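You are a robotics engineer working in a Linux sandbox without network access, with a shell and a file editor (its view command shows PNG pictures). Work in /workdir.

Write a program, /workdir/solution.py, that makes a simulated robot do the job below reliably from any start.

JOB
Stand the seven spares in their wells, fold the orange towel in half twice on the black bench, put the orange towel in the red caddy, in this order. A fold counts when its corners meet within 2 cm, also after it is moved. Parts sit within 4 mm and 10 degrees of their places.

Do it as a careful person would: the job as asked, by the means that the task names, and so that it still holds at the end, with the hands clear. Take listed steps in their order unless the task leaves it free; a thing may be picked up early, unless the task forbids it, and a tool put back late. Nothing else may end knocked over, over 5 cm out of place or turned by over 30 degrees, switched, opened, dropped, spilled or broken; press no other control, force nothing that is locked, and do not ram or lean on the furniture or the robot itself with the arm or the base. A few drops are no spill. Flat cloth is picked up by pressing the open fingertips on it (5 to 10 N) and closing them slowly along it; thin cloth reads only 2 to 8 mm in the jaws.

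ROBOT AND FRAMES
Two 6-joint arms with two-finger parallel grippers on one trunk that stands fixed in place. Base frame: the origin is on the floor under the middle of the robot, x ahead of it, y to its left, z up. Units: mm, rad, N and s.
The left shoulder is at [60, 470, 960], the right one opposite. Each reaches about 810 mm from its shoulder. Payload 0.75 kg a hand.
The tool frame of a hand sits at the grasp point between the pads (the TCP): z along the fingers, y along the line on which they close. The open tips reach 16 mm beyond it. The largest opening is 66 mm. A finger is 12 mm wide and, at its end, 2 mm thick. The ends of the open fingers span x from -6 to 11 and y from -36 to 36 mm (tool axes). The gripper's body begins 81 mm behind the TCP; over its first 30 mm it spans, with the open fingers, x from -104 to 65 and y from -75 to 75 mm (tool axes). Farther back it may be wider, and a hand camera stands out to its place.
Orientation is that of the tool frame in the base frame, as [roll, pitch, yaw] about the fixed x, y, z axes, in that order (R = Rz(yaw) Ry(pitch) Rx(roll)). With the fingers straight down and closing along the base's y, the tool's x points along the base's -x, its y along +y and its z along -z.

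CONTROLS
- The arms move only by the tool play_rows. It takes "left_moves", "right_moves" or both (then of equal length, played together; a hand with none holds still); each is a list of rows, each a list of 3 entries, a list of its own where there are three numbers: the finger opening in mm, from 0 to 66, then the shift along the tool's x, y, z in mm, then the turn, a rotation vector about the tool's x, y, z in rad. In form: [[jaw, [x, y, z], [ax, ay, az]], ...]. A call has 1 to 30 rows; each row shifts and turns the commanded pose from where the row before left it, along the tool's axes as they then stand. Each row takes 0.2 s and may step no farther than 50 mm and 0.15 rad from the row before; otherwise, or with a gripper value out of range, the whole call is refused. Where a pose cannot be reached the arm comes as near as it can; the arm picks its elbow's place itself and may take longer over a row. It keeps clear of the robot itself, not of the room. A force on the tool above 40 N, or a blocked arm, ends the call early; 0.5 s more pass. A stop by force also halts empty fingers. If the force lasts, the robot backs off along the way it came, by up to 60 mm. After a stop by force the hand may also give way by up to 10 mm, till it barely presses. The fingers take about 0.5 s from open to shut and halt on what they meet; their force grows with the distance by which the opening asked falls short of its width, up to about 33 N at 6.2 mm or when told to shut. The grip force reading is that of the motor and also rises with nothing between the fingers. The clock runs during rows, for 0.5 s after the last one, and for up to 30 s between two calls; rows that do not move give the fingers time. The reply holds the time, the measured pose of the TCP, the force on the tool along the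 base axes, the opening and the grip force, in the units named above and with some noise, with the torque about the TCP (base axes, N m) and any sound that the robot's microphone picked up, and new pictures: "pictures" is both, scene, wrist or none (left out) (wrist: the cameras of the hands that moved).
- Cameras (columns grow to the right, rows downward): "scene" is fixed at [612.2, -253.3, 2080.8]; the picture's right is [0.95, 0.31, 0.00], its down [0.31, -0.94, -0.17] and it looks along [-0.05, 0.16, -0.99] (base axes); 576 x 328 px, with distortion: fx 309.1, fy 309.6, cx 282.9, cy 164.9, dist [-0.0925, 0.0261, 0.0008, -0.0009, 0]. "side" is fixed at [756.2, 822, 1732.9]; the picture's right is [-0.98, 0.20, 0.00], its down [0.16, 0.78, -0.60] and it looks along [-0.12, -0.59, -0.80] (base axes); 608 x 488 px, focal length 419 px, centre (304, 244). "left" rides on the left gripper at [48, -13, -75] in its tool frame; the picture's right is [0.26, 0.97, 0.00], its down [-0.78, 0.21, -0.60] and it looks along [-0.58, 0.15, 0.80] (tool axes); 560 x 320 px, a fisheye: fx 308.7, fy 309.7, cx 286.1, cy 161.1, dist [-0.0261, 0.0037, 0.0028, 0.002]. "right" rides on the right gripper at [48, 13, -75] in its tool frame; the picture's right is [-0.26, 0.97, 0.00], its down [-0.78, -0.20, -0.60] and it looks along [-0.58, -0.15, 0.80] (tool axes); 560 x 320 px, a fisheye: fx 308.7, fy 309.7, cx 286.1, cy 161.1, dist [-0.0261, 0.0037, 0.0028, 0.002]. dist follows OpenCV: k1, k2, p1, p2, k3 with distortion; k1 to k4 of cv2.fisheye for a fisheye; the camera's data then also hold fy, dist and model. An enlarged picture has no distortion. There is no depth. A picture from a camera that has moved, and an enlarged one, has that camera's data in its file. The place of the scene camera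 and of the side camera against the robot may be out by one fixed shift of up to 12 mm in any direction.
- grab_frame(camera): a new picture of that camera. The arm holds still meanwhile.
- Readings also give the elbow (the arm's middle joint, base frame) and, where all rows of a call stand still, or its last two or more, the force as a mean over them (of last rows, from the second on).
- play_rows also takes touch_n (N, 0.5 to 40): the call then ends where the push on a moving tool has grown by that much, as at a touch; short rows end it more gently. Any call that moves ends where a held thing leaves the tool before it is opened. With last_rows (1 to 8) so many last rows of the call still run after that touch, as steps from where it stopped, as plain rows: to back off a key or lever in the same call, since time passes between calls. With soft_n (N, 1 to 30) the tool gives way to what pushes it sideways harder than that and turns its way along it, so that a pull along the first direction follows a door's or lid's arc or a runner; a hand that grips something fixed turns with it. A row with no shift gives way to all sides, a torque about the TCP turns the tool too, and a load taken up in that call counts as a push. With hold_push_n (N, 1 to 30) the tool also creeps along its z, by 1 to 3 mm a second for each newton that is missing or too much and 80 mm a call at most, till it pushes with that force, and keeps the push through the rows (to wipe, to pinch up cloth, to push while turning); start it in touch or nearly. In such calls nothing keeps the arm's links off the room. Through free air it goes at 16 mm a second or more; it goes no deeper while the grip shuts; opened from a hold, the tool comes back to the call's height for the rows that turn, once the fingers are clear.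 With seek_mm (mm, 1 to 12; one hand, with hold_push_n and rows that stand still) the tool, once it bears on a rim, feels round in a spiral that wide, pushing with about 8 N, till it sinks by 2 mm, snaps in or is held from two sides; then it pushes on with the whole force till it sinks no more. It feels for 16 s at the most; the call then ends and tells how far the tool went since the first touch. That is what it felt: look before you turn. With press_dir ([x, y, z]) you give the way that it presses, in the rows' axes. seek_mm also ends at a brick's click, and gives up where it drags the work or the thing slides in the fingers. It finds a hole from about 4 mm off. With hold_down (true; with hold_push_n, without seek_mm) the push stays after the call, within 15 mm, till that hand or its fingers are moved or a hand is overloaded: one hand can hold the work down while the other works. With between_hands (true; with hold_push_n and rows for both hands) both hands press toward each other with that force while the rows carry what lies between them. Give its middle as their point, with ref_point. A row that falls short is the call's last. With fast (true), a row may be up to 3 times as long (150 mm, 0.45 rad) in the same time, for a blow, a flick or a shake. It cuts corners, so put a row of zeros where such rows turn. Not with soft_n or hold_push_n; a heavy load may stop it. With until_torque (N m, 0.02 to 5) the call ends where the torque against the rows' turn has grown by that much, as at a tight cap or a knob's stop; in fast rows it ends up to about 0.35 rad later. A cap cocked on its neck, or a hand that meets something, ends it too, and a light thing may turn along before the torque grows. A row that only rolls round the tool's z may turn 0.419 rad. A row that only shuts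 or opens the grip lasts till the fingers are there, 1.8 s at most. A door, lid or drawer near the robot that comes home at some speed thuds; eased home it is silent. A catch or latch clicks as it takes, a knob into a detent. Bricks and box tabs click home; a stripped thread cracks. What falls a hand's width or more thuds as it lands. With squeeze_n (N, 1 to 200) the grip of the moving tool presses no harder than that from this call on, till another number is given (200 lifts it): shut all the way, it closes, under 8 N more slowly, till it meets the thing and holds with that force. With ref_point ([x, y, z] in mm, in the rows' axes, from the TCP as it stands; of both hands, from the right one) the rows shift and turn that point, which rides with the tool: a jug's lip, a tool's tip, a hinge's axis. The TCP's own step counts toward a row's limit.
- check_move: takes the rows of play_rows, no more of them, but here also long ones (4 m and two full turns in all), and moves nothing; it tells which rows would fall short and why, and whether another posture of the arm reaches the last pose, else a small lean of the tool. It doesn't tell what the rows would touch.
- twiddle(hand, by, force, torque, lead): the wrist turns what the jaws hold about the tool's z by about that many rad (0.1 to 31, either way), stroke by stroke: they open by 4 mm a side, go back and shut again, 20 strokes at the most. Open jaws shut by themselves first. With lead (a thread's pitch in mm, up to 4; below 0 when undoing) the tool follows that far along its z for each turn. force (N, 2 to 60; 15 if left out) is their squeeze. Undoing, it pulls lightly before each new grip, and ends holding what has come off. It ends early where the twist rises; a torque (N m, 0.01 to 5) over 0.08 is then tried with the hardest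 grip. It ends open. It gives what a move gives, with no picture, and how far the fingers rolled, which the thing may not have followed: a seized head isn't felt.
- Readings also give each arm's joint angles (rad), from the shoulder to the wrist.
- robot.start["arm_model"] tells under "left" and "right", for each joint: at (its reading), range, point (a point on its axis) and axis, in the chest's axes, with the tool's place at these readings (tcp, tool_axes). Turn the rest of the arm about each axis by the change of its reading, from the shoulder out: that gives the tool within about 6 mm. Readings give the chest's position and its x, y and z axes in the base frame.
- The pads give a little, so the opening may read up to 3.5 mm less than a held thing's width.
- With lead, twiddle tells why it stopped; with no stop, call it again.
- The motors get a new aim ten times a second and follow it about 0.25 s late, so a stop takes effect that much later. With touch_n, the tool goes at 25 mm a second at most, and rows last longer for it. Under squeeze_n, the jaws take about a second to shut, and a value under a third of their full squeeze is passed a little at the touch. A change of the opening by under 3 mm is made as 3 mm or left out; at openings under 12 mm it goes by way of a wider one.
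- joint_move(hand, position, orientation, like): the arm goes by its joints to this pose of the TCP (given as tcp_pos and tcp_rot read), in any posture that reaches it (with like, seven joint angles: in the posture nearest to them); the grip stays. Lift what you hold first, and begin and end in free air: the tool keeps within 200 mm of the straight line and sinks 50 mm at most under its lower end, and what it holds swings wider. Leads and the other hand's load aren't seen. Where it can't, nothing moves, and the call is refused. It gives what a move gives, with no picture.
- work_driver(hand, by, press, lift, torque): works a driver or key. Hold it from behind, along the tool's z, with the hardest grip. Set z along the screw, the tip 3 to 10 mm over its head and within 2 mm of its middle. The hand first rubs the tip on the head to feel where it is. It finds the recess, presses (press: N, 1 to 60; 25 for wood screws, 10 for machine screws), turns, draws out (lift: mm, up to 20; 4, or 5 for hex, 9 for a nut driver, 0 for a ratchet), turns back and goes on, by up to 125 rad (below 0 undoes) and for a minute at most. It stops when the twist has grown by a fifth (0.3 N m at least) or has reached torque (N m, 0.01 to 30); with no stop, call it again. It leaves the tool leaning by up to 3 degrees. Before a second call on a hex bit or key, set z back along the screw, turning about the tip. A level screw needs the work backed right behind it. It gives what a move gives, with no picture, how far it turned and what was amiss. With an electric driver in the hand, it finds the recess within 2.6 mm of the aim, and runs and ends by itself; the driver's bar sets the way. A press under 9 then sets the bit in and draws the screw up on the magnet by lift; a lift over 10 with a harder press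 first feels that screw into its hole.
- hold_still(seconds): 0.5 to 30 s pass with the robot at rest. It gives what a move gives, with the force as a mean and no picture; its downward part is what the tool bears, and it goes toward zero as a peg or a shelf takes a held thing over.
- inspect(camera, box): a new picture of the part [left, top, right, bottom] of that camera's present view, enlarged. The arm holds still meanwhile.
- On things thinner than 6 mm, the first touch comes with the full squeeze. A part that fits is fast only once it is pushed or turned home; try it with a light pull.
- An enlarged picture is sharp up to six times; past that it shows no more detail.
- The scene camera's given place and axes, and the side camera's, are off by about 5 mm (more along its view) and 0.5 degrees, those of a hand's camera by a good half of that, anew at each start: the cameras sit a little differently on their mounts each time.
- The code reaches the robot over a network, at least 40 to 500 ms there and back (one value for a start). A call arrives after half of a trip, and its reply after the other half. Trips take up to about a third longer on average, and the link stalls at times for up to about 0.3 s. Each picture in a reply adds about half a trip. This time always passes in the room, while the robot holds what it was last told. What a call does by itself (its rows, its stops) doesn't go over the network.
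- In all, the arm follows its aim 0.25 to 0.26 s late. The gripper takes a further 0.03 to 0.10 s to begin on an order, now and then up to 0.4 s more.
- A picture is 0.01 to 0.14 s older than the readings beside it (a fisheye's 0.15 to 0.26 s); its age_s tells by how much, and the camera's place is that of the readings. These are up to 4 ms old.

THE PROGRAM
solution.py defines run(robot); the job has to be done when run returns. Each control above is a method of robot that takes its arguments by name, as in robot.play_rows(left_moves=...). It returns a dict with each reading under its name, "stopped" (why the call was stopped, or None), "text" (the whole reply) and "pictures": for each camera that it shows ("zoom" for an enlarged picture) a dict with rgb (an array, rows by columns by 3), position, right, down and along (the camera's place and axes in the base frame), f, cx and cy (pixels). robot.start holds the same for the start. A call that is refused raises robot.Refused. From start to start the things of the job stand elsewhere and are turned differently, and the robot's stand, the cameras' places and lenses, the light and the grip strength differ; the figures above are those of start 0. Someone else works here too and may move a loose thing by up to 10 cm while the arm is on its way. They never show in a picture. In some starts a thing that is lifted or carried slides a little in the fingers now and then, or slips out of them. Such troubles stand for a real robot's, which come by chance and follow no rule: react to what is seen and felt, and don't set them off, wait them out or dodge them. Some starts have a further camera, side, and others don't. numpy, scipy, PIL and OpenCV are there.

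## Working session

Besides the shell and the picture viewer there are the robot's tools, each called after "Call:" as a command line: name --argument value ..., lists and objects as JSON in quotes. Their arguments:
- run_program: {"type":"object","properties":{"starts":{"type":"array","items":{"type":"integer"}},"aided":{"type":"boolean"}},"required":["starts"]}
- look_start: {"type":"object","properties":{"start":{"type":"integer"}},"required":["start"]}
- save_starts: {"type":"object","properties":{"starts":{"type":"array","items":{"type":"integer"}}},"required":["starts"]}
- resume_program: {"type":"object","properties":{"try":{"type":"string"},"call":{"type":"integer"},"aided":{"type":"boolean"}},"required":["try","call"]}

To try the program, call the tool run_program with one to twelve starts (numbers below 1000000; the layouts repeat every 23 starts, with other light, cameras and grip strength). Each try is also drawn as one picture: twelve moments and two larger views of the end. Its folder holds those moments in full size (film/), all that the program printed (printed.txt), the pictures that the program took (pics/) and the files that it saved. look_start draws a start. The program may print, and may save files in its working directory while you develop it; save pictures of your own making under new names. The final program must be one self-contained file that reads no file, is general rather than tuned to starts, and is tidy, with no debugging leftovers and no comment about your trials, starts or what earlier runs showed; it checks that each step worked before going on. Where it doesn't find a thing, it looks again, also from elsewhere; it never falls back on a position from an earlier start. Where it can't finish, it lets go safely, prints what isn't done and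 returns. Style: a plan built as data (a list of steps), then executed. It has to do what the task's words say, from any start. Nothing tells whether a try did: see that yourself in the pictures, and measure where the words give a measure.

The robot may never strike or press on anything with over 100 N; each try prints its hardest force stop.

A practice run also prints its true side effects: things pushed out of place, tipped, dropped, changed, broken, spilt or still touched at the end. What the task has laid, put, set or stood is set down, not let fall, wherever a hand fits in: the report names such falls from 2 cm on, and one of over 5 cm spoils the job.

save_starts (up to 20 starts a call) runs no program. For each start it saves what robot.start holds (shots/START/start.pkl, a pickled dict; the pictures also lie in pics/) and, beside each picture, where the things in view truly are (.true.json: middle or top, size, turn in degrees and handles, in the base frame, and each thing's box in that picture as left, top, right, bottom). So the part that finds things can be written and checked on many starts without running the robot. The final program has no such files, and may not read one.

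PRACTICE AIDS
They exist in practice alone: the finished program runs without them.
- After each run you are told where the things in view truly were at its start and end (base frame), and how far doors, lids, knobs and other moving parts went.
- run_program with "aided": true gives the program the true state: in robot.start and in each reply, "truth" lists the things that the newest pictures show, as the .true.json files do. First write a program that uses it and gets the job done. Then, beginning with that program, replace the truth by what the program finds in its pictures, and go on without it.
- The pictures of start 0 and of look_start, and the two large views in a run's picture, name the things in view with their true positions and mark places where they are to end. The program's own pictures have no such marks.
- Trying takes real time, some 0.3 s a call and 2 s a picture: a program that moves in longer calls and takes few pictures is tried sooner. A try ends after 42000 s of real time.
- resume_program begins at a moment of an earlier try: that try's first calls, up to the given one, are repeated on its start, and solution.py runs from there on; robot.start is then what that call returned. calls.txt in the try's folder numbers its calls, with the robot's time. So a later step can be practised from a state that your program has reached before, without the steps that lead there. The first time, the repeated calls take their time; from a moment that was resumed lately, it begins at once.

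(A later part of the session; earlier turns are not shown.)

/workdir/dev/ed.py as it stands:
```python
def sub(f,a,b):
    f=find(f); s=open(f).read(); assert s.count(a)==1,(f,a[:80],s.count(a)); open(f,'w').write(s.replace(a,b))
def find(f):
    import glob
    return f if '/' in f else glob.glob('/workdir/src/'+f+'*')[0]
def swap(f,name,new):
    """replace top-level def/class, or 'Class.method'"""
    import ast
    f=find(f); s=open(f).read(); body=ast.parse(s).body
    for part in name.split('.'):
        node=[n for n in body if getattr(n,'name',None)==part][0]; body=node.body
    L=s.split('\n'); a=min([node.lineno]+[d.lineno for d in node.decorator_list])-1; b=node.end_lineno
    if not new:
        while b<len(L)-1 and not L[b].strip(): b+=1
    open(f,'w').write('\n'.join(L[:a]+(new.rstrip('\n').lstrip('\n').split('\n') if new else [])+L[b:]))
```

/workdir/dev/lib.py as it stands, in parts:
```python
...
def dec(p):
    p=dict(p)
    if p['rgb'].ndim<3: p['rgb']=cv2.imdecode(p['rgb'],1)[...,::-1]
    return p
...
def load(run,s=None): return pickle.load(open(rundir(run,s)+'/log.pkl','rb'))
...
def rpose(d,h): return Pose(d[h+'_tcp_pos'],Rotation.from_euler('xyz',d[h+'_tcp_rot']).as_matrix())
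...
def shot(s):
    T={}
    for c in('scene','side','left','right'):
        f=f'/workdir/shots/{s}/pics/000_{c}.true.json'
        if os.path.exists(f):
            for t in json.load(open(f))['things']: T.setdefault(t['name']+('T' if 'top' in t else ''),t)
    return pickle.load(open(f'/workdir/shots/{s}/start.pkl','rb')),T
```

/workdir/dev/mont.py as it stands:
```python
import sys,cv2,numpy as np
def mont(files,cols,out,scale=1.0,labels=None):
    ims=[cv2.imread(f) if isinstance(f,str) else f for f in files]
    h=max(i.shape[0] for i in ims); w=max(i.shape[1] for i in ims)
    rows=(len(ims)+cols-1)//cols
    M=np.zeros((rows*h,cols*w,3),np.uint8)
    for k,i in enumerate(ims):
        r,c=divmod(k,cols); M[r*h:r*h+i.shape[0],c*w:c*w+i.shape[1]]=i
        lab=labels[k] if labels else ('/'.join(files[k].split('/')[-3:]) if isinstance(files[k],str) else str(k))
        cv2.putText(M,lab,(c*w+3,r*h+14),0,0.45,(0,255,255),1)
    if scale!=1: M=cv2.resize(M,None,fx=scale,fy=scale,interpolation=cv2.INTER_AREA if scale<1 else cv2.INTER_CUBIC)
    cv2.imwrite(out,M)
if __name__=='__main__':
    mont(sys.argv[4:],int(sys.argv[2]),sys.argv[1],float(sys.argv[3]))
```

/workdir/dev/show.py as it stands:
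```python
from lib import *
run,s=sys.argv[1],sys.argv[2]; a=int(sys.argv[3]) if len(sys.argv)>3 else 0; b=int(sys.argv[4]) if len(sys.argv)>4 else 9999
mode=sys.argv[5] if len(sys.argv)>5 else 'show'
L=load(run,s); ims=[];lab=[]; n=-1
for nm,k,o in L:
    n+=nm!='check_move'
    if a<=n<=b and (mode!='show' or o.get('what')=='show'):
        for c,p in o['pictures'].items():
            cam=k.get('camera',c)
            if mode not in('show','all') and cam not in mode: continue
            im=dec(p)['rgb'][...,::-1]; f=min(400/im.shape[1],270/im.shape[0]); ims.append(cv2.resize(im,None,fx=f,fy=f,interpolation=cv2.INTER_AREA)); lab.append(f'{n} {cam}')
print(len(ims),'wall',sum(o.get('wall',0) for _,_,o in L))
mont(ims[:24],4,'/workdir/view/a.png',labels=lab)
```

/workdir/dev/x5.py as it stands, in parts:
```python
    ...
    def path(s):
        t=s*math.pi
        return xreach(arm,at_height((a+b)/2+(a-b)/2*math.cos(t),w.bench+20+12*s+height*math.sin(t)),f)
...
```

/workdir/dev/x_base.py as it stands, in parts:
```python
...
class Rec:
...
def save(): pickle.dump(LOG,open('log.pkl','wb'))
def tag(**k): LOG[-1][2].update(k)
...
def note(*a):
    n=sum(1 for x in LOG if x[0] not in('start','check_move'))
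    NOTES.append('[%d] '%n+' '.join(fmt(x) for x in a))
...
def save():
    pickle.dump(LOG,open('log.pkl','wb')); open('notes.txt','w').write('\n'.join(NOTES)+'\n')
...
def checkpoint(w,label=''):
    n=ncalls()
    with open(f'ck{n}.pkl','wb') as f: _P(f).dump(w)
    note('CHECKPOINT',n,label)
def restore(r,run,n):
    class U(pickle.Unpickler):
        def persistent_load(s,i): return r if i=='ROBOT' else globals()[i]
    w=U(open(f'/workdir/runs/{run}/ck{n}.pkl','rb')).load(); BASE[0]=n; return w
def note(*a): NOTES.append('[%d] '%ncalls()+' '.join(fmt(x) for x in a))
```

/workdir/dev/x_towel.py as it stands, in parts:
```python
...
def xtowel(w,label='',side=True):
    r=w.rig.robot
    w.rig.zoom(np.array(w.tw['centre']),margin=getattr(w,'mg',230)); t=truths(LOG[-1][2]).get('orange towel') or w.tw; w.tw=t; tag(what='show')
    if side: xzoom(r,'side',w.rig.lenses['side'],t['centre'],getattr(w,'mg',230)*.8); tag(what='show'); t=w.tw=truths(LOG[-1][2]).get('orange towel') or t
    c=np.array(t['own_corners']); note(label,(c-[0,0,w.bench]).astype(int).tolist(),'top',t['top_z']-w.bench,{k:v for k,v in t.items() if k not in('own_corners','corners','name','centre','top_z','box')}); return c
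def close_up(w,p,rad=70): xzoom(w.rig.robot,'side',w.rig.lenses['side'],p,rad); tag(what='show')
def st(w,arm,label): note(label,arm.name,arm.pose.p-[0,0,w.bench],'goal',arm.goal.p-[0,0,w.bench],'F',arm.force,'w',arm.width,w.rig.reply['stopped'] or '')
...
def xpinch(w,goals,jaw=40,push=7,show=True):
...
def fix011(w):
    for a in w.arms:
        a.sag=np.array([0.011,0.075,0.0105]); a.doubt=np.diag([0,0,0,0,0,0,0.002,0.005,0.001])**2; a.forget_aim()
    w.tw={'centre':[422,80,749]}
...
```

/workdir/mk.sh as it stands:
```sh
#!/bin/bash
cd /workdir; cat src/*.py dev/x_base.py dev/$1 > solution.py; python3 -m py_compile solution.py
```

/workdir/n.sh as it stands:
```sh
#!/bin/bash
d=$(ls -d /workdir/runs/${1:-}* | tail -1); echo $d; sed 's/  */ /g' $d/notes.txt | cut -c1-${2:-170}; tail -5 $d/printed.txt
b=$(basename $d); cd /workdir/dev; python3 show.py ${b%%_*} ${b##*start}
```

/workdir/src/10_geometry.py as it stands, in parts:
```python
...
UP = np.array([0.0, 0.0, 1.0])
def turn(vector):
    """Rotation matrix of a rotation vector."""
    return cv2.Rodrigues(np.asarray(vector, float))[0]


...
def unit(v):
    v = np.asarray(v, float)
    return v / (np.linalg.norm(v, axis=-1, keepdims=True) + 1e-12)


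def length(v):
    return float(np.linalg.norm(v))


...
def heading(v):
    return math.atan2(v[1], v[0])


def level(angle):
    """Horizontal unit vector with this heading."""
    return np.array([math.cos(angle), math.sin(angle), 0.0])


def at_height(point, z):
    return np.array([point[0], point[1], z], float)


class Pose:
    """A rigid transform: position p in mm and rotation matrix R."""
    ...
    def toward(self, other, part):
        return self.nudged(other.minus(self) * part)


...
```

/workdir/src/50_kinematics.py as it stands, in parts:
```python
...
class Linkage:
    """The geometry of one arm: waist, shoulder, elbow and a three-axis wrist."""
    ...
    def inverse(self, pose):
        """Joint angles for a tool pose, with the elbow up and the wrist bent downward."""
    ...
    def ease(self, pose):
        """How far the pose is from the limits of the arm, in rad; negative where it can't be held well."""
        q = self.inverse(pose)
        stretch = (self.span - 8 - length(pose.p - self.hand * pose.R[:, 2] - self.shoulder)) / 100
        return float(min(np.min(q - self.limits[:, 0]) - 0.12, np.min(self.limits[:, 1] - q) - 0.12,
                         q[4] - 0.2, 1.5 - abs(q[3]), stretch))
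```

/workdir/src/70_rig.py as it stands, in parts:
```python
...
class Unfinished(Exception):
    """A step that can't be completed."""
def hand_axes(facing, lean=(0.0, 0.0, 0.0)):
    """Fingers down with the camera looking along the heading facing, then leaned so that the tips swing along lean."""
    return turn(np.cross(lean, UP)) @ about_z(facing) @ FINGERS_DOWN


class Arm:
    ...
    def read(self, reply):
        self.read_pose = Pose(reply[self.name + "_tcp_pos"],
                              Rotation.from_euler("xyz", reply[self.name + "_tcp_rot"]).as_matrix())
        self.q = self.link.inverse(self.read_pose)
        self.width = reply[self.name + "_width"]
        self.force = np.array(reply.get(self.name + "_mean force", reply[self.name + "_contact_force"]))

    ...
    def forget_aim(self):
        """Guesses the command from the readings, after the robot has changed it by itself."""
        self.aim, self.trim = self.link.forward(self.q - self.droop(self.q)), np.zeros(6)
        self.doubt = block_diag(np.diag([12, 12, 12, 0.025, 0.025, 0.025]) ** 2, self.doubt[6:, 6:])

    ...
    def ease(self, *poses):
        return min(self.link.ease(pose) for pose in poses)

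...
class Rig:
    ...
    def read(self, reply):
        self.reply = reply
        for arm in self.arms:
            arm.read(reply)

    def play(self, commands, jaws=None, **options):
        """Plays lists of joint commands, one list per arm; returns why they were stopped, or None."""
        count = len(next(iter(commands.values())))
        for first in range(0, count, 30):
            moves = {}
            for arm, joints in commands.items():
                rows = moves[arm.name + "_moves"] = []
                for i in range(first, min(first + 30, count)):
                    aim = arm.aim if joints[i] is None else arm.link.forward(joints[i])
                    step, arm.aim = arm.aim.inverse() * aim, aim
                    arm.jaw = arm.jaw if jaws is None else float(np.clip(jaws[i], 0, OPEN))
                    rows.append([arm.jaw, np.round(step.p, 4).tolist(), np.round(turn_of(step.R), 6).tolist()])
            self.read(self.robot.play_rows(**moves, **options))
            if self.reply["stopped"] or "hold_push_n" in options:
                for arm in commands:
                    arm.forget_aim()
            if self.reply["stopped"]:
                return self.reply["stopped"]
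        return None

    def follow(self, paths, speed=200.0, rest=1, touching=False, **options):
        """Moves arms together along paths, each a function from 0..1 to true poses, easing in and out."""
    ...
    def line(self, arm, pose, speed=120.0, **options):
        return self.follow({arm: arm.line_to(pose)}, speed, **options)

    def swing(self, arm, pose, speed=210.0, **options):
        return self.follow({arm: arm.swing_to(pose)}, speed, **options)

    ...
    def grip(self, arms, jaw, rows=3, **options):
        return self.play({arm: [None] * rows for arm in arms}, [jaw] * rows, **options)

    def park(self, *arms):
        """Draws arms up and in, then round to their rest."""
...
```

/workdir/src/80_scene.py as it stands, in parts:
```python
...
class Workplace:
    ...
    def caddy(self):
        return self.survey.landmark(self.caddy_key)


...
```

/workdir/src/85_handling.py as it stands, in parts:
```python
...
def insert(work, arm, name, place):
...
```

View /workdir/view/a.png

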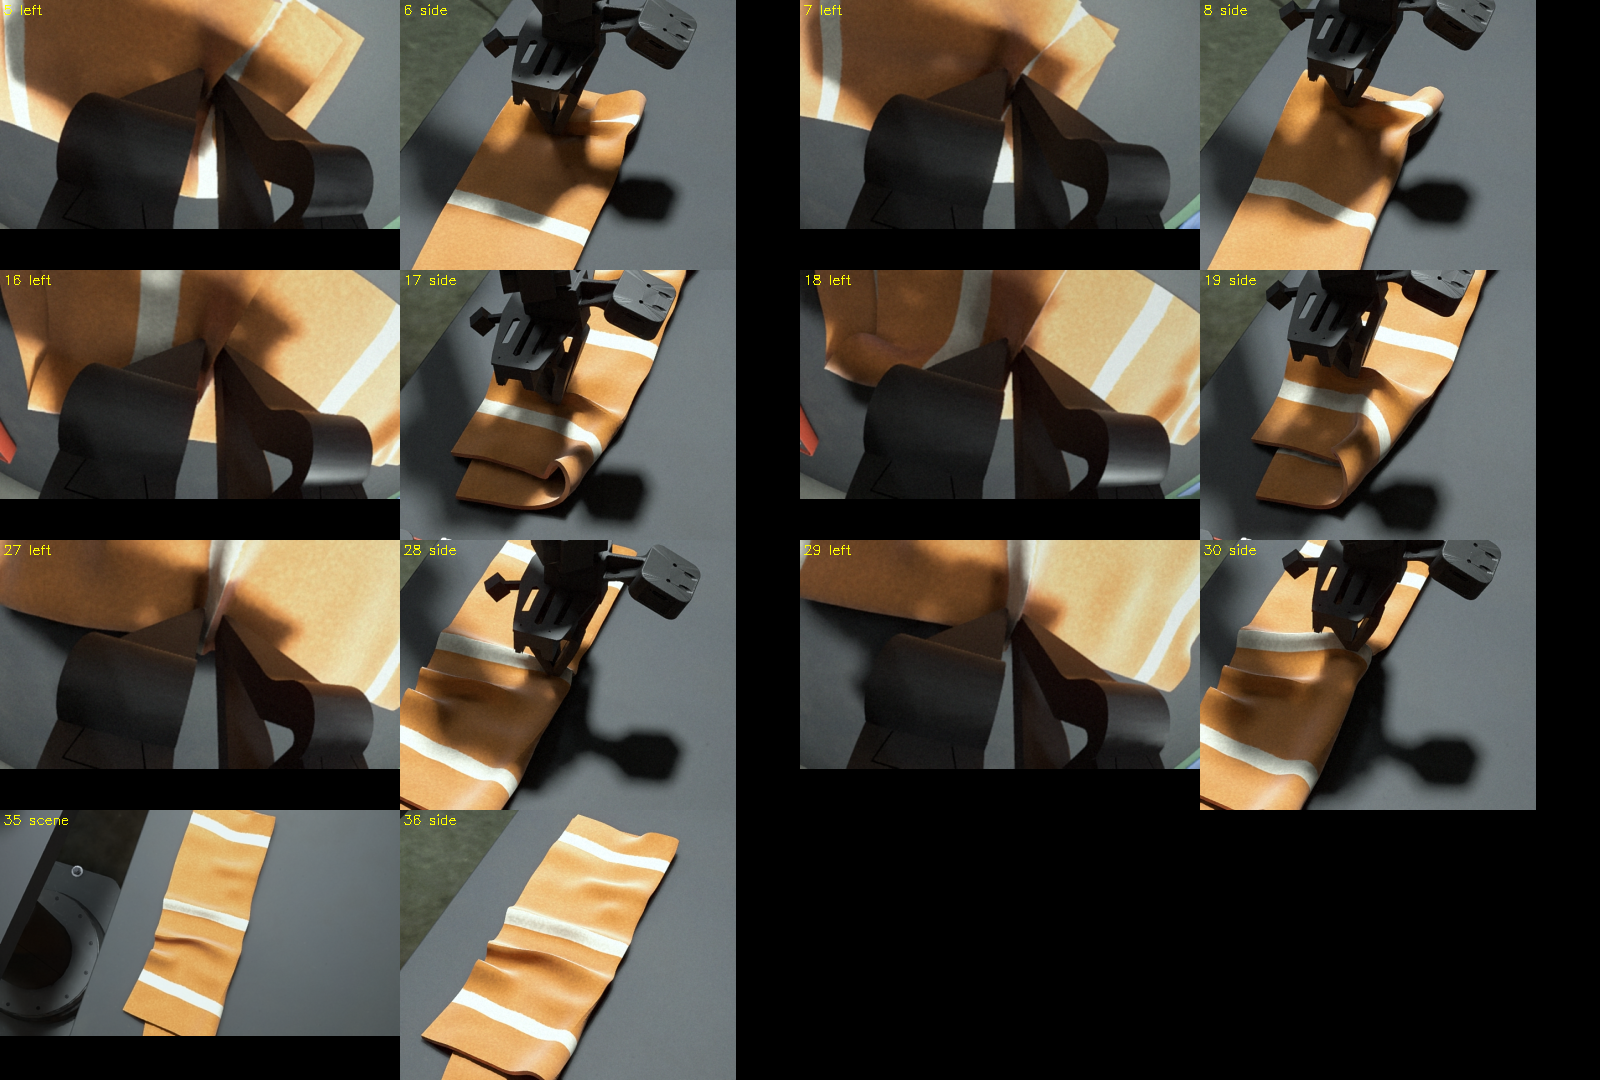

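```bash
cd /workdir; cat >> dev/x_towel.py <<'EOF'
def H(tip,f,pitch=0,roll=0,off=0):
    """tip = point at tool (0,off,16.5); roll>0 swings tips to the left of facing"""
    R=turn(level(f)*roll)@hand_axes(f,level(f)*pitch)
    return Pose(np.array(tip,float)-R@[0,off,16.5]+UP*5*abs(math.sin(pitch)),R)
def via(*P):
    def p(s):
        i=min(int(s*(len(P)-1)),len(P)-2); return P[i].toward(P[i+1],s*(len(P)-1)-i)
    return p
def least_pitch(arm,fn):
    for t in np.arange(0,1.0,.03):
        P=fn(t)
        if arm.ease(*P)>0.05: note('pitch',arm.name,t*57); return P
    raise Unfinished('reach')
def go(w,P,idx,speed=90,**k): return w.rig.follow({a:via(a.goal,*[P[a][i] for i in idx]) for a in P},speed,**k)
EOF
cat > dev/x8.py <<'EOF'
exec(open('/workdir/dev/x_towel.py').read())
def run(robot):
    r=Rec(robot)
    try:
        w=restore(r,'011_start1',269); fix011(w); rig=w.rig; L,R=w.arms; b=w.bench
        c=xtowel(w,'start',False); tag(what=None)
        u=unit(at_height(c[1]+c[2]-c[0]-c[3],0)); v=np.cross(UP,u)
        A={L:(c[2]+c[3])/2-v*45,R:(c[0]+c[1])/2+v*45}; half=length(A[L]-A[R])/2
        U,V=w.caddy.R[:,0],w.caddy.R[:,1]; m=w.caddy([-145,0,0]); m=m+V*(190-m[1]); P={}
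        for a,sg in((L,1),(R,-1)):
            f0,f1=heading(-sg*v),heading(-sg*V); B=m+V*sg*half
            P[a]=least_pitch(a,lambda t:[H(at_height(A[a],b+4),f0,t),H(at_height(A[a],b+35),f0,t),H(at_height(A[a],b+140),f0,t),H(B+U*160+UP*135,f1,t),H(B+U*95+UP*70,f1,t,sg*.3),H(B+U*25+UP*14,f1,t,sg*.7),H(B+UP*8,f1,t,sg*.7),H(B-U*40+UP*30,f1,t,sg*.7),H(B-U*40+UP*150,f1,t)])
        xpinch(w,{a:P[a][0] for a in P},36,show=False)
        go(w,P,[1],60); go(w,P,[2]); go(w,P,[3]); go(w,P,[4,5,6],touching=True); rig.grip([L,R],25); go(w,P,[7,8]); rig.park(L,R)
        w.tw['centre']=m+U*60; c=xtowel(w,'fold1'); checkpoint(w)
        v=unit(at_height(c[2]+c[3]-c[0]-c[1],0)); u=np.cross(v,UP); f=heading(u)
        e=at_height((c[2]+c[3])/2-u*55,b); L.jaw=40; ro=-.7
        S=lambda d,z,off=21: H(e+v*d+UP*z,f,0,ro,off)
        rig.swing(L,S(15,120)); rig.line(L,S(15,15)); rig.line(L,S(15,-8),40,touching=True,pictures='wrist'); tag(what='show'); st(w,L,'down')
        rig.line(L,S(-12,-8),20,touching=True,pictures='wrist'); tag(what='show'); st(w,L,'in')
        rig.line(L,S(-30,-8),20,touching=True,pictures='wrist'); tag(what='show'); st(w,L,'in'); close_up(w,e,100)
        rig.grip([L],0,pictures='wrist',squeeze_n=200); tag(what='show'); st(w,L,'shut')
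        rig.line(L,H(e-v*70+UP*60,f),60,pictures='wrist'); tag(what='show'); st(w,L,'up'); close_up(w,e-v*50,100); xtowel(w,'up')
    finally: save()
EOF
./mk.sh x8.py
```

```text
(no output)
```

Call:
resume_program --try "011_start1" --call 269 --aided true

```text
start 1: the program crashed; ended at 587 s after 1 calls; force stops 0; side effects: none; picture: runs/016_start1/film.png
truly, at the start (base frame, mm): grease pot middle [610.0, 338.0, 768.0], turned 177.0 degrees; small descaler bottle middle [305.0, 315.0, 786.0], turned -118.0 degrees; yellow thermostat carton middle [424.0, 337.0, 779.0], turned -13.0 degrees; drain valve middle [415.0, 518.0, 772.0], turned 112.0 degrees; anode rod middle [431.0, 416.0, 793.0], turned -47.0 degrees; sealant stick middle [583.0, 497.0, 780.0], turned -133.0 degrees; blue lamp carton middle [466.0, 515.0, 772.0], turned 95.0 degrees; orange towel middle [422.0, 80.0, 749.0], its own corners [[326.0, -136.0, 747.0], [576.0, -98.0, 750.0], [514.0, 295.0, 747.0], [272.0, 259.0, 747.0]], 97% lying open; black bench top [631.0, 43.0, 744.0], turned -85.0 degrees; red caddy top [530.0, -363.0, 748.0], turned -85.0 degrees; red caddy middle [527.0, -327.0, 759.0], turned -85.0 degrees
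truly, at the end (base frame, mm): grease pot middle [656.0, -205.0, 772.0], turned 75.0 degrees; small descaler bottle middle [604.0, -209.0, 790.0], turned 174.0 degrees; yellow thermostat carton middle [557.0, -214.0, 783.0], turned -85.0 degrees; drain valve middle [510.0, -218.0, 776.0], turned -2.0 degrees; anode rod middle [465.0, -221.0, 797.0], turned -126.0 degrees; sealant stick middle [422.0, -224.0, 784.0], turned 134.0 degrees; blue lamp carton middle [378.0, -228.0, 776.0], turned 5.0 degrees; orange towel middle [422.0, 80.0, 749.0], its own corners [[326.0, -136.0, 747.0], [576.0, -98.0, 750.0], [514.0, 295.0, 747.0], [272.0, 259.0, 747.0]], 97% lying open; black bench top [631.0, 43.0, 744.0], turned -85.0 degrees; red caddy top [531.0, -363.0, 748.0], turned -85.0 degrees
Traceback (most recent call last):
  File "solution.py", line 1372, in run
    P[a]=least_pitch(a,lambda t:[H(at_height(A[a],b+4),f0,t),H(at_height(A[a],b+35),f0,t),H(at_height(A[a],b+140),f0,t),H(B+U*160+UP*135,f1,t),H(B+U*95+UP*70,f1,t,sg*.3),H(B+U*25+UP*14,f1,t,sg*.7),H(B+UP*8,f1,t,sg*.7),H(B-U*40+UP*30,f1,t,sg*.7),H(B-U*40+UP*150,f1,t)])
         ~~~~~~~~~~~^^^^^^^^^^^^^^^^^^^^^^^^^^^^^^^^^^^^^^^^^^^^^^^^^^^^^^^^^^^^^^^^^^^^^^^^^^^^^^^^^^^^^^^^^^^^^^^^^^^^^^^^^^^^^^^^^^^^^^^^^^^^^^^^^^^^^^^^^^^^^^^^^^^^^^^^^^^^^^^^^^^^^^^^^^^^^^^^^^^^^^^^^^^^^^^^^^^^^^^^^^^^^^^^^^^^^^^^^^^^^^^^^^^^^^^^^^^^^^^^^^^^^^^^
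  File "<string>", line 63, in least_pitch
<run_path>.Unfinished: reach
```

```bash
cd /workdir; ./n.sh
```

```text
/workdir/runs/016_start1
[270] start ((326 -136 0) (576 -98 3) (514 295 0) (272 259 0)) top 15.96 {'lies_open': 0.97}
  File "solution.py", line 1372, in run
    P[a]=least_pitch(a,lambda t:[H(at_height(A[a],b+4),f0,t),H(at_height(A[a],b+35),f0,t),H(at_height(A[a],b+140),f0,t),H(B+U*160+UP*135,f1,t),H(B+U*95+UP*70,f1,t,sg*.3),H(B+U*25+UP*14,f1,t,sg*.7),H(B+UP*8,f1,t,sg*.7),H(B-U*40+UP*30,f1,t,sg*.7),H(B-U*40+UP*150,f1,t)])
         ~~~~~~~~~~~^^^^^^^^^^^^^^^^^^^^^^^^^^^^^^^^^^^^^^^^^^^^^^^^^^^^^^^^^^^^^^^^^^^^^^^^^^^^^^^^^^^^^^^^^^^^^^^^^^^^^^^^^^^^^^^^^^^^^^^^^^^^^^^^^^^^^^^^^^^^^^^^^^^^^^^^^^^^^^^^^^^^^^^^^^^^^^^^^^^^^^^^^^^^^^^^^^^^^^^^^^^^^^^^^^^^^^^^^^^^^^^^^^^^^^^^^^^^^^^^^^^^^^^^
  File "<string>", line 63, in least_pitch
<run_path>.Unfinished: reach
0 wall 0.5800356864929199Traceback (most recent call last):
  File "/workdir/dev/show.py", line 13, in <module>
    mont(ims[:24],4,'/workdir/view/a.png',labels=lab)
    ~~~~^^^^^^^^^^^^^^^^^^^^^^^^^^^^^^^^^^^^^^^^^^^^^
  File "/workdir/dev/mont.py", line 4, in mont
    h=max(i.shape[0] for i in ims); w=max(i.shape[1] for i in ims)
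ValueError: max() iterable argument is empty
```

View /workdir/view/a.png

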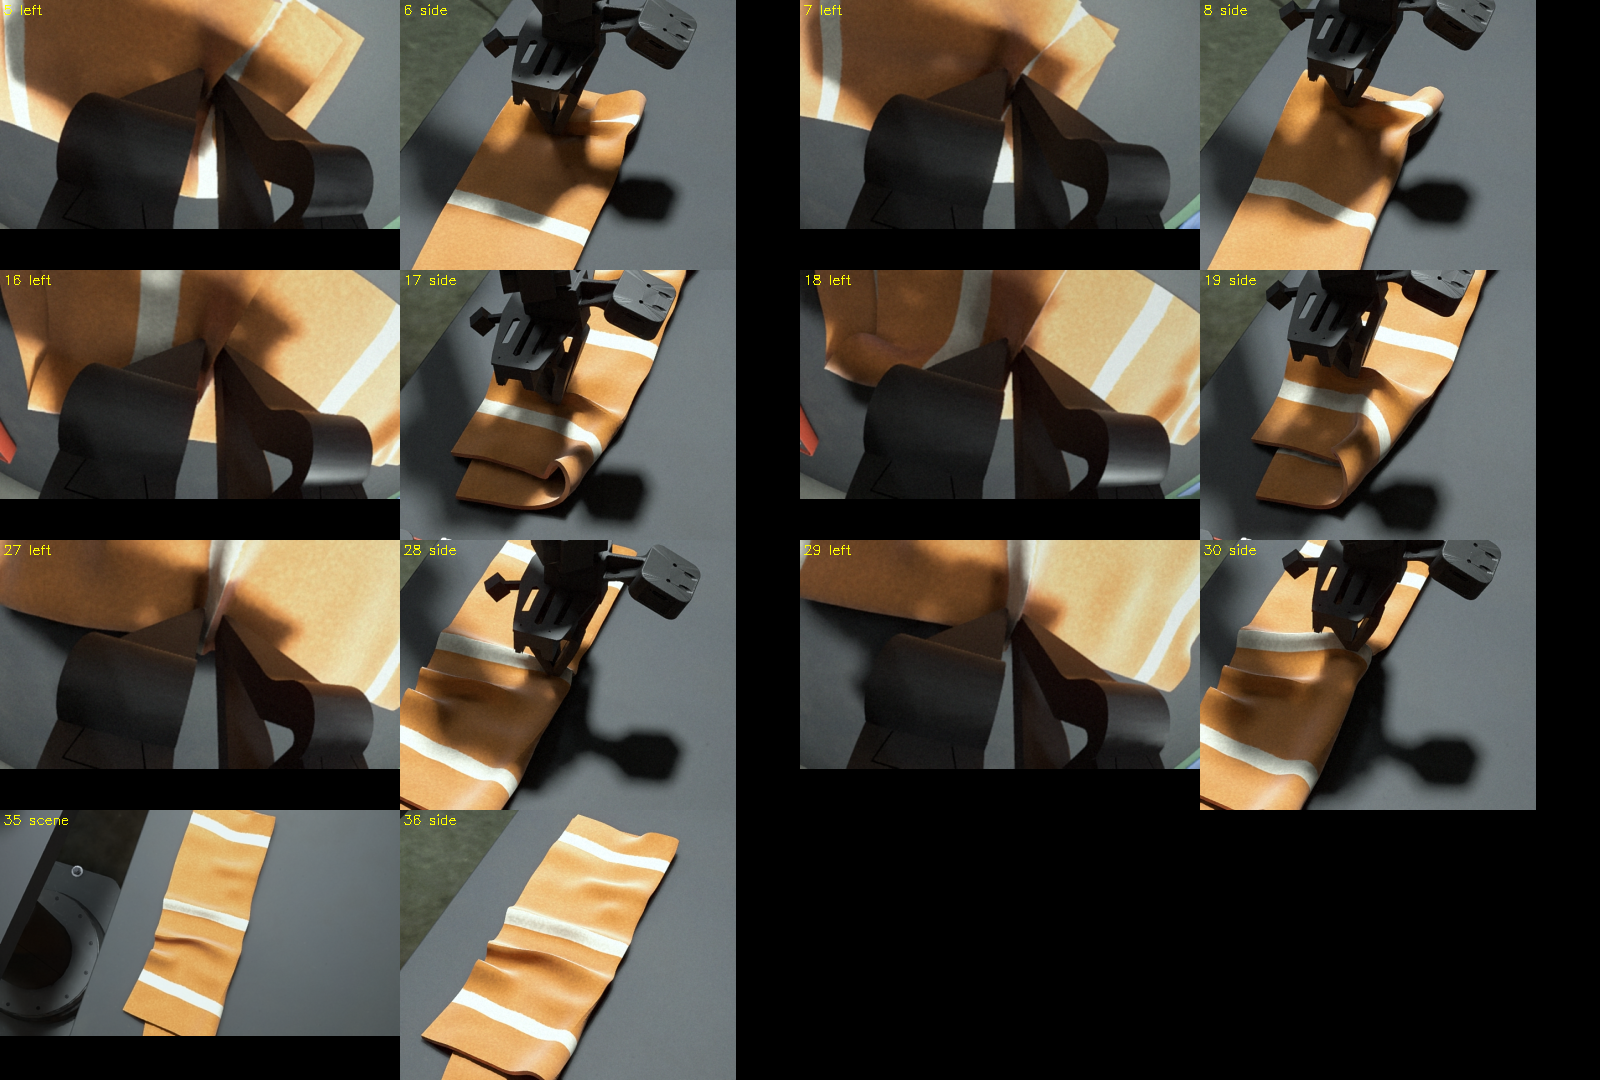

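```bash
cd /workdir; sed -i 's#^b=\$(basename#rm -f /workdir/view/a.png; b=$(basename#; s#tail -5 $d/printed.txt#tail -3 $d/printed.txt | cut -c1-200#' n.sh; sed -i 's/V\*(190-m\[1\])/V*(30-m[1])/' dev/x8.py; ./mk.sh x8.py
cat > dev/dry.py <<'EOF'
"""kinematic dry run of solution.py from a logged state: dry.py RUN START"""
import sys,os,runpy,copy
from lib import *
LG=load(sys.argv[1],sys.argv[2]); os.makedirs('/tmp/dry',exist_ok=True); os.chdir('/tmp/dry')
class Rb:
    class Refused(Exception): pass
    def __init__(s):
        src=LG[:2] if len(sys.argv)>3 else LG
        s.start=dict([o for n,k,o in src if 'left_tcp_pos' in o][-1]); s.pic=[o for n,k,o in src if n=='inspect'][-1]; s.d=dict(s.start); s.start['pictures']={}; s.d['pictures']={}
    def play_rows(s,**k):
        for h in('left','right'):
            T=rpose(s.d,h)
            for j,d,w in k.get(h+'_moves',[]):
                assert length(d)<=50 and length(w)<=.15,(d,w)
                T=T*Pose(d,turn(w)); s.d[h+'_width']=max(j,4)
            s.d[h+'_tcp_pos']=T.p; s.d[h+'_tcp_rot']=Rotation.from_matrix(T.R).as_euler('xyz')
        s.d['stopped']=None; return dict(s.d)
    def inspect(s,**k): o=dict(s.pic); o['pictures']={c:dec(p) for c,p in o['pictures'].items()}; return o
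runpy.run_path('/workdir/solution.py')['run'](Rb()); print(os.popen('grep pitch notes.txt').read())
EOF
cd dev; python3 dry.py 16 1 first 2>&1 | tail -5 | cut -c1-200
```

```text
  File "/workdir/solution.py", line 1372, in run
    P[a]=least_pitch(a,lambda t:[H(at_height(A[a],b+4),f0,t),H(at_height(A[a],b+35),f0,t),H(at_height(A[a],b+140),f0,t),H(B+U*160+UP*135,f1,t),H(B+U*95+UP*70,f1,t,sg*.3),H(B+U*25+UP*14,f1,t,sg*.7),H(B
         ~~~~~~~~~~~^^^^^^^^^^^^^^^^^^^^^^^^^^^^^^^^^^^^^^^^^^^^^^^^^^^^^^^^^^^^^^^^^^^^^^^^^^^^^^^^^^^^^^^^^^^^^^^^^^^^^^^^^^^^^^^^^^^^^^^^^^^^^^^^^^^^^^^^^^^^^^^^^^^^^^^^^^^^^^^^^^^^^^^^^^^^^^^^^^^^
  File "<string>", line 63, in least_pitch
<run_path>.Unfinished: reach
```

```bash
cd /workdir/dev; python3 - <<'EOF'
from ed import *
sub('./x_towel.py',"""return P
    raise Unfinished('reach')""","""return P
    raise Unfinished('reach %s %s'%(arm.name,[(round(arm.ease(p),2),arm.link.inverse(p).round(2).tolist()) for p in fn(0.1) if arm.ease(p)<.05]))""")
EOF
python3 dry.py 16 1 first 2>&1 | tail -1 | cut -c1-600; python3 -c "
from lib import *
st,T=shot(1); print(Linkage(st['arm_model']['left'],st['chest position']).limits.T)"
```

```text
<run_path>.Unfinished: reach right [(-0.05, [1.02, 0.57, 2.02, -1.55, 0.48, 0.75]), (-0.09, [1.08, 0.56, 2.08, -1.59, 0.51, 0.85]), (0.01, [1.18, 0.46, 2.16, -1.49, 0.56, 0.83])]
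[[-3.05 -1.82  0.03 -3.05 -1.83 -3.05]
 [ 3.05  1.22  3.11  3.05  2.2   3.05]]
```

```bash
cd /workdir; sed -i 's/1.5 - abs(q\[3\])/1.9 - abs(q[3])/' src/50_kinematics.py; ./mk.sh x8.py; cd dev; python3 dry.py 16 1 first 2>&1 | tail -4 | cut -c1-600
```

```text
[270] pitch left 0.00
[270] pitch right 5.13
```

Call:
resume_program --try "011_start1" --call 269 --aided true

```text
start 1: the program ran to its end; ended at 651 s after 26 calls; force stops 1, the hardest at 53 N; side effects: drip towel is still touched; picture: runs/017_start1/film.png
truly, at the start (base frame, mm): grease pot middle [610.0, 338.0, 768.0], turned 177.0 degrees; small descaler bottle middle [305.0, 315.0, 786.0], turned -118.0 degrees; yellow thermostat carton middle [424.0, 337.0, 779.0], turned -13.0 degrees; drain valve middle [415.0, 518.0, 772.0], turned 112.0 degrees; anode rod middle [431.0, 416.0, 793.0], turned -47.0 degrees; sealant stick middle [583.0, 497.0, 780.0], turned -133.0 degrees; blue lamp carton middle [466.0, 515.0, 772.0], turned 95.0 degrees; orange towel middle [422.0, 80.0, 749.0], its own corners [[326.0, -136.0, 747.0], [576.0, -98.0, 750.0], [514.0, 295.0, 747.0], [272.0, 259.0, 747.0]], 97% lying open; black bench top [631.0, 43.0, 744.0], turned -85.0 degrees; red caddy top [530.0, -363.0, 748.0], turned -85.0 degrees; red caddy middle [527.0, -327.0, 759.0], turned -85.0 degrees
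truly, at the end (base frame, mm): grease pot middle [656.0, -205.0, 772.0], turned 75.0 degrees; small descaler bottle middle [604.0, -209.0, 790.0], turned 174.0 degrees; yellow thermostat carton middle [557.0, -214.0, 783.0], turned -85.0 degrees; drain valve middle [510.0, -218.0, 776.0], turned -2.0 degrees; anode rod middle [465.0, -221.0, 797.0], turned -126.0 degrees; sealant stick middle [422.0, -224.0, 784.0], turned 134.0 degrees; blue lamp carton middle [378.0, -228.0, 776.0], turned 5.0 degrees; orange towel middle [419.0, 27.0, 761.0], its own corners [[472.0, -156.0, 747.0], [483.0, -157.0, 757.0], [447.0, 96.0, 759.0], [474.0, 123.0, 789.0]], 40% lying open; black bench top [631.0, 43.0, 744.0], turned -85.0 degrees; red caddy top [531.0, -363.0, 748.0], turned -85.0 degrees; red caddy middle [528.0, -327.0, 759.0], turned -85.0 degrees
```

```bash
cd /workdir; ./n.sh
```

```text
/workdir/runs/017_start1
[270] start ((326 -136 0) (576 -98 3) (514 295 0) (272 259 0)) top 15.96 {'lies_open': 0.97}
[270] pitch left 0.00
[270] pitch right 5.13
[274] press left [400.7 233.6 18.3] goal [400.5 233.7 18.2] F [-1.2 1.8 9.1] w 35.00 
[274] press right [445.6 -75.1 19. ] goal [445.6 -75. 19. ] F [-3.8 -4.3 7.7] w 35.00 
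[275] closed left [402.8 232.9 19.1] goal [402.6 232.9 19. ] F [1.2 0.8 7.7] w 3.80 
[275] closed right [448.4 -73.8 20. ] goal [448.4 -73.7 20. ] F [-2.3 -2.5 7.9] w 3.60 
[284] fold1 ((472 -156 0) (486 -156 9) (447 239 6) (440 237 0)) top 33.96 {'lies_open': 0.51}
[284] CHECKPOINT 284 
[287] down left [389.8 245.1 26. ] goal [383.4 243.7 16.7] F [2. 1.6 0.9] w 39.80 
[288] in left [393.3 221.6 26. ] goal [386. 217.1 16.6] F [-3.8 9.6 12.1] w 39.80 
[289] in left [392.6 199. 25.9] goal [387.8 199.4 16.5] F [-1.3 4.8 3.7] w 39.80 
[291] shut left [389.1 193.6 25.8] goal [387.8 199.4 16.5] F [-1.4 1.6 2.4] w 2.40 
[292] up left [391.5 149.8 86.4] goal [390.8 151.3 84.5] F [-2. 3. 0.2] w 2.40 
[295] up ((472 -156 0) (483 -157 10) (447 96 12) (474 123 42)) top 95.96 {'lies_open': 0.4}
11 wall 152.21236181259155
```

View /workdir/view/a.png

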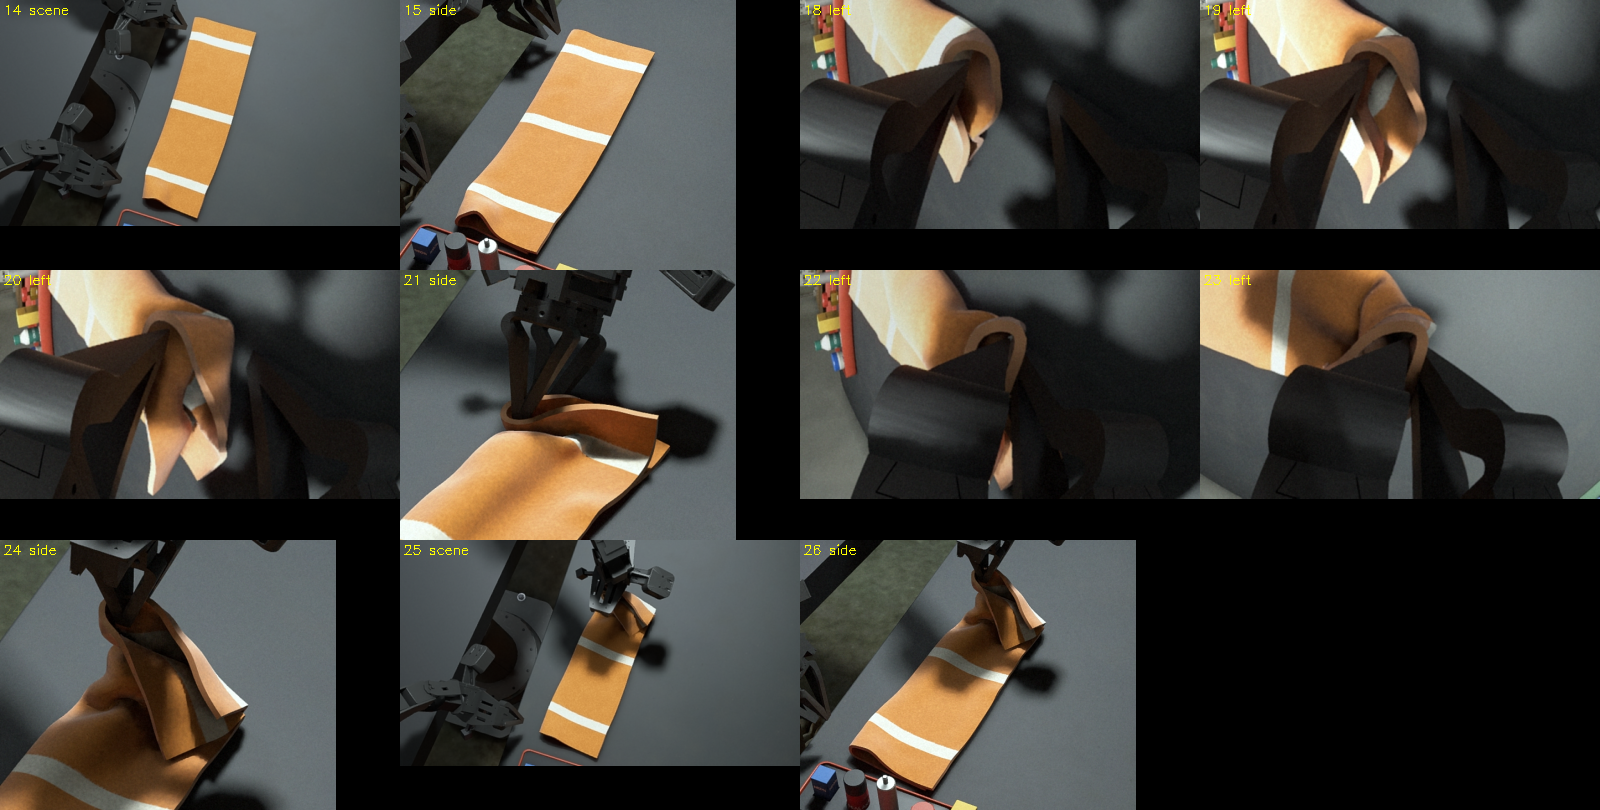

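```bash
cd /workdir/dev; python3 - <<'EOF'
from lib import *
L=load(17,1)
for i,(n,k,o) in enumerate(L):
    if n=='play_rows' and 9<=i<=16: print(i,o['stopped'],np.array(o['left_tcp_pos']),np.array(o['right_tcp_pos']),o['left_contact_force'],o['right_contact_force'],len(k.get('left_moves',[])))
EOF
```

```text
9 None [496.2 199.8 896.2] [ 520.6 -108.5  901.2] [-3.8, 2.1, -1.2] [-6.4, -4.9, -1.2] 9
10 None [328.9 187.5 764. ] [ 354.7 -130.6  762.5] [3.2, -3.0, 2.3] [3.1, 2.7, 0.8] 16
11 None [330.8 188.3 766.2] [ 356.8 -130.8  764.6] [1.4, 0.2, 8.5] [0.8, -0.2, 4.3] 3
12 None [298.9 185.4 780.3] [ 312.8 -135.4  786.3] [0.7, -2.3, -2.4] [1.3, 1.0, -2.0] 14
13 None [298.9 185.4 780.3] [ 303.2 -147.4  795.4] [1.3, -1.8, -2.3] [1.4, 2.6, -1.4] 14
16 None [567.4 292.3 793. ] [ 302.5 -148.2  795.6] [-3.3, 0.2, 1.4] [1.7, 1.6, -1.4] 17
```

```bash
cd /workdir/dev; python3 - <<'EOF'
from lib import *
L=load(17,1)
for i,(n,k,o) in enumerate(L):
    if n=='play_rows':
        t=o['text']; t=t[:t.index('clock')]
        if len(t)>30 or i==10: print(i,o['stopped'],t[:900])
print(list(L[12][2].keys()))
EOF
```

```text
10 None 
['stopped', 'text', 'clock', 'left_tcp_pos', 'left_tcp_rot', 'left_contact_force', 'left_ft_torque', 'left_width', 'left_grasp_force', 'left_joint angles', 'left_elbow', 'left hand out of reach, approached as far as the arm can', 'right_tcp_pos', 'right_tcp_rot', 'right_contact_force', 'right_ft_torque', 'right_width', 'right_grasp_force', 'right_joint angles', 'right_elbow', "left joints allow a turn about the tool's z of", "right joints allow a turn about the tool's z of", 'chest position', 'chest axes', 'truth', 'pictures', 'wall']
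```

```bash
cd /workdir/dev; python3 - <<'EOF'
from lib import *
L=load(17,1); base=set(L[9][2])|set(L[10][2])
for i,(n,k,o) in enumerate(L):
    if n=='play_rows':
        for key in o:
            if key not in base: print(i,key,':',o[key])
print([l for l in L[12][2]['text'].split('\n') if len(l)>75], L[12][2]['left_joint angles'],L[13][2]['right_joint angles'])
EOF
cd /workdir; python3 -c "
import cv2
im=cv2.imread('runs/017_start1/film.png'); print(im.shape); cv2.imwrite('view/b.png',im[:600])"
```

```text
5 left_mean force : [-1.22, 1.75, 9.12]
5 right_mean force : [-3.83, -4.27, 7.69]
6 left_mean force : [1.25, 0.83, 7.67]
6 right_mean force : [-2.28, -2.55, 7.9]
6 what : show
11 left_mean force : [1.98, -0.09, 7.67]
11 right_mean force : [1.19, 0.99, 3.28]
12 left hand out of reach, approached as far as the arm can : row 4 (row 4: the arm would meet the robot's body; short by 15.0 mm and 0.017 rad)
13 left hand out of reach, approached as far as the arm can : row 1 (row 1: the arm would meet the robot's body; short by 14.0 mm and 0.035 rad)
17 stops so far : 1, the hardest at 53 N
17 stopped in row 5 (left hand) : the force on the tool passed its limit at 53 N (the readings are from after the stop); the commanded pose is now the measured one
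18 stops so far : 1, the hardest at 53 N
18 what : show
19 stops so far : 1, the hardest at 53 N
19 what : show
20 stops so far : 1, the hardest at 53 N
20 what : show
22 left_mean force : [-1.41, 1.58, 2.36]
22 right_mean force : [0.16, 0.03, 0.72]
22 stops so far : 1, the hardest at 53 N
22 what : show
23 stops so far : 1, the hardest at 53 N
23 what : show
["left hand out of reach, approached as far as the arm can: row 4 (row 4: the arm would meet the robot's body; short by 15.0 mm and 0.017 rad)"] [1.213, 0.457, 0.0, 2.234, -1.285, 0.705, 0.785] [1.164, 0.391, 0.0, 2.218, -1.358, 0.511, 0.759]
(1000, 1280, 3)
```

View /workdir/view/b.png

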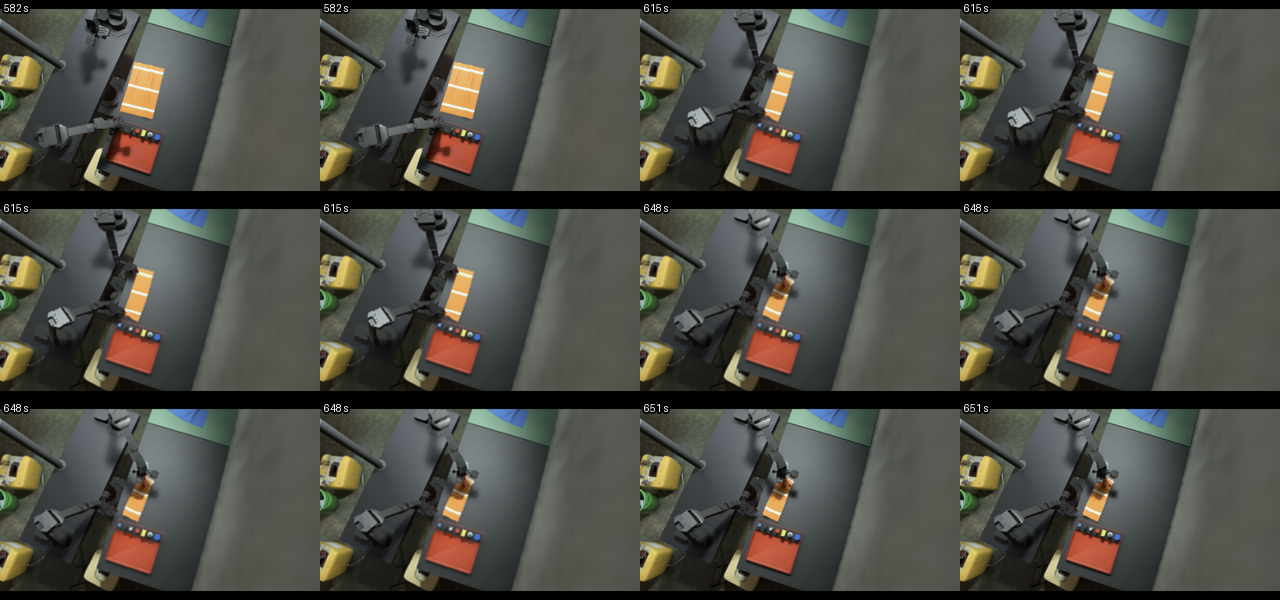

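```bash
cd /workdir; cat > /tmp/e.py <<'EOF'
import sys; sys.path.insert(0,'/workdir/dev')
from ed import *
sub('70','''            if self.reply["stopped"] or "hold_push_n" in options:
                for arm in commands:
                    arm.forget_aim()
            if self.reply["stopped"]:
                return self.reply["stopped"]
''','''            stopped = self.reply["stopped"] or next((key for key in self.reply if "out of reach" in key), None)
            for arm in commands:
                if "hold_push_n" not in options and length(arm.aim.p - arm.read_pose.p) > 50:
                    stopped = stopped or "the arm did not follow"
                if stopped or "hold_push_n" in options:
                    arm.forget_aim()
            if stopped:
                note("STOPPED", stopped, self.reply.get(stopped))
                return stopped
''')
f='/workdir/dev/x8.py'
sub(f,"w.caddy([-145,0,0])","w.caddy([-115,0,0])")
sub(f,"H(B-U*40+UP*30,f1,t,sg*.7),H(B-U*40+UP*150,f1,t)","H(B-U*28+UP*25,f1,t,sg*.7),H(B-U*28+UP*150,f1,t)")
sub(f,"L.jaw=40; ro=-.7","L.jaw=60; ro=-.8"); sub(f,"off=21","off=31"); sub(f,"-u*55","-u*45")
EOF
python3 /tmp/e.py; ./mk.sh x8.py; cd dev; python3 dry.py 16 1 first 2>&1 | tail -4 | cut -c1-600
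```

```text
    P[a]=least_pitch(a,lambda t:[H(at_height(A[a],b+4),f0,t),H(at_height(A[a],b+35),f0,t),H(at_height(A[a],b+140),f0,t),H(B+U*160+UP*135,f1,t),H(B+U*95+UP*70,f1,t,sg*.3),H(B+U*25+UP*14,f1,t,sg*.7),H(B+UP*8,f1,t,sg*.7),H(B-U*28+UP*25,f1,t,sg*.7),H(B-U*28+UP*150,f1,t)])
         ~~~~~~~~~~~^^^^^^^^^^^^^^^^^^^^^^^^^^^^^^^^^^^^^^^^^^^^^^^^^^^^^^^^^^^^^^^^^^^^^^^^^^^^^^^^^^^^^^^^^^^^^^^^^^^^^^^^^^^^^^^^^^^^^^^^^^^^^^^^^^^^^^^^^^^^^^^^^^^^^^^^^^^^^^^^^^^^^^^^^^^^^^^^^^^^^^^^^^^^^^^^^^^^^^^^^^^^^^^^^^^^^^^^^^^^^^^^^^^^^^^^^^^^^^^^^^^^^^^^
  File "<string>", line 63, in least_pitch
<run_path>.Unfinished: reach right [(-0.16, [0.6, 1.15, 0.2, 0.09, 1.75, -1.04])]
```

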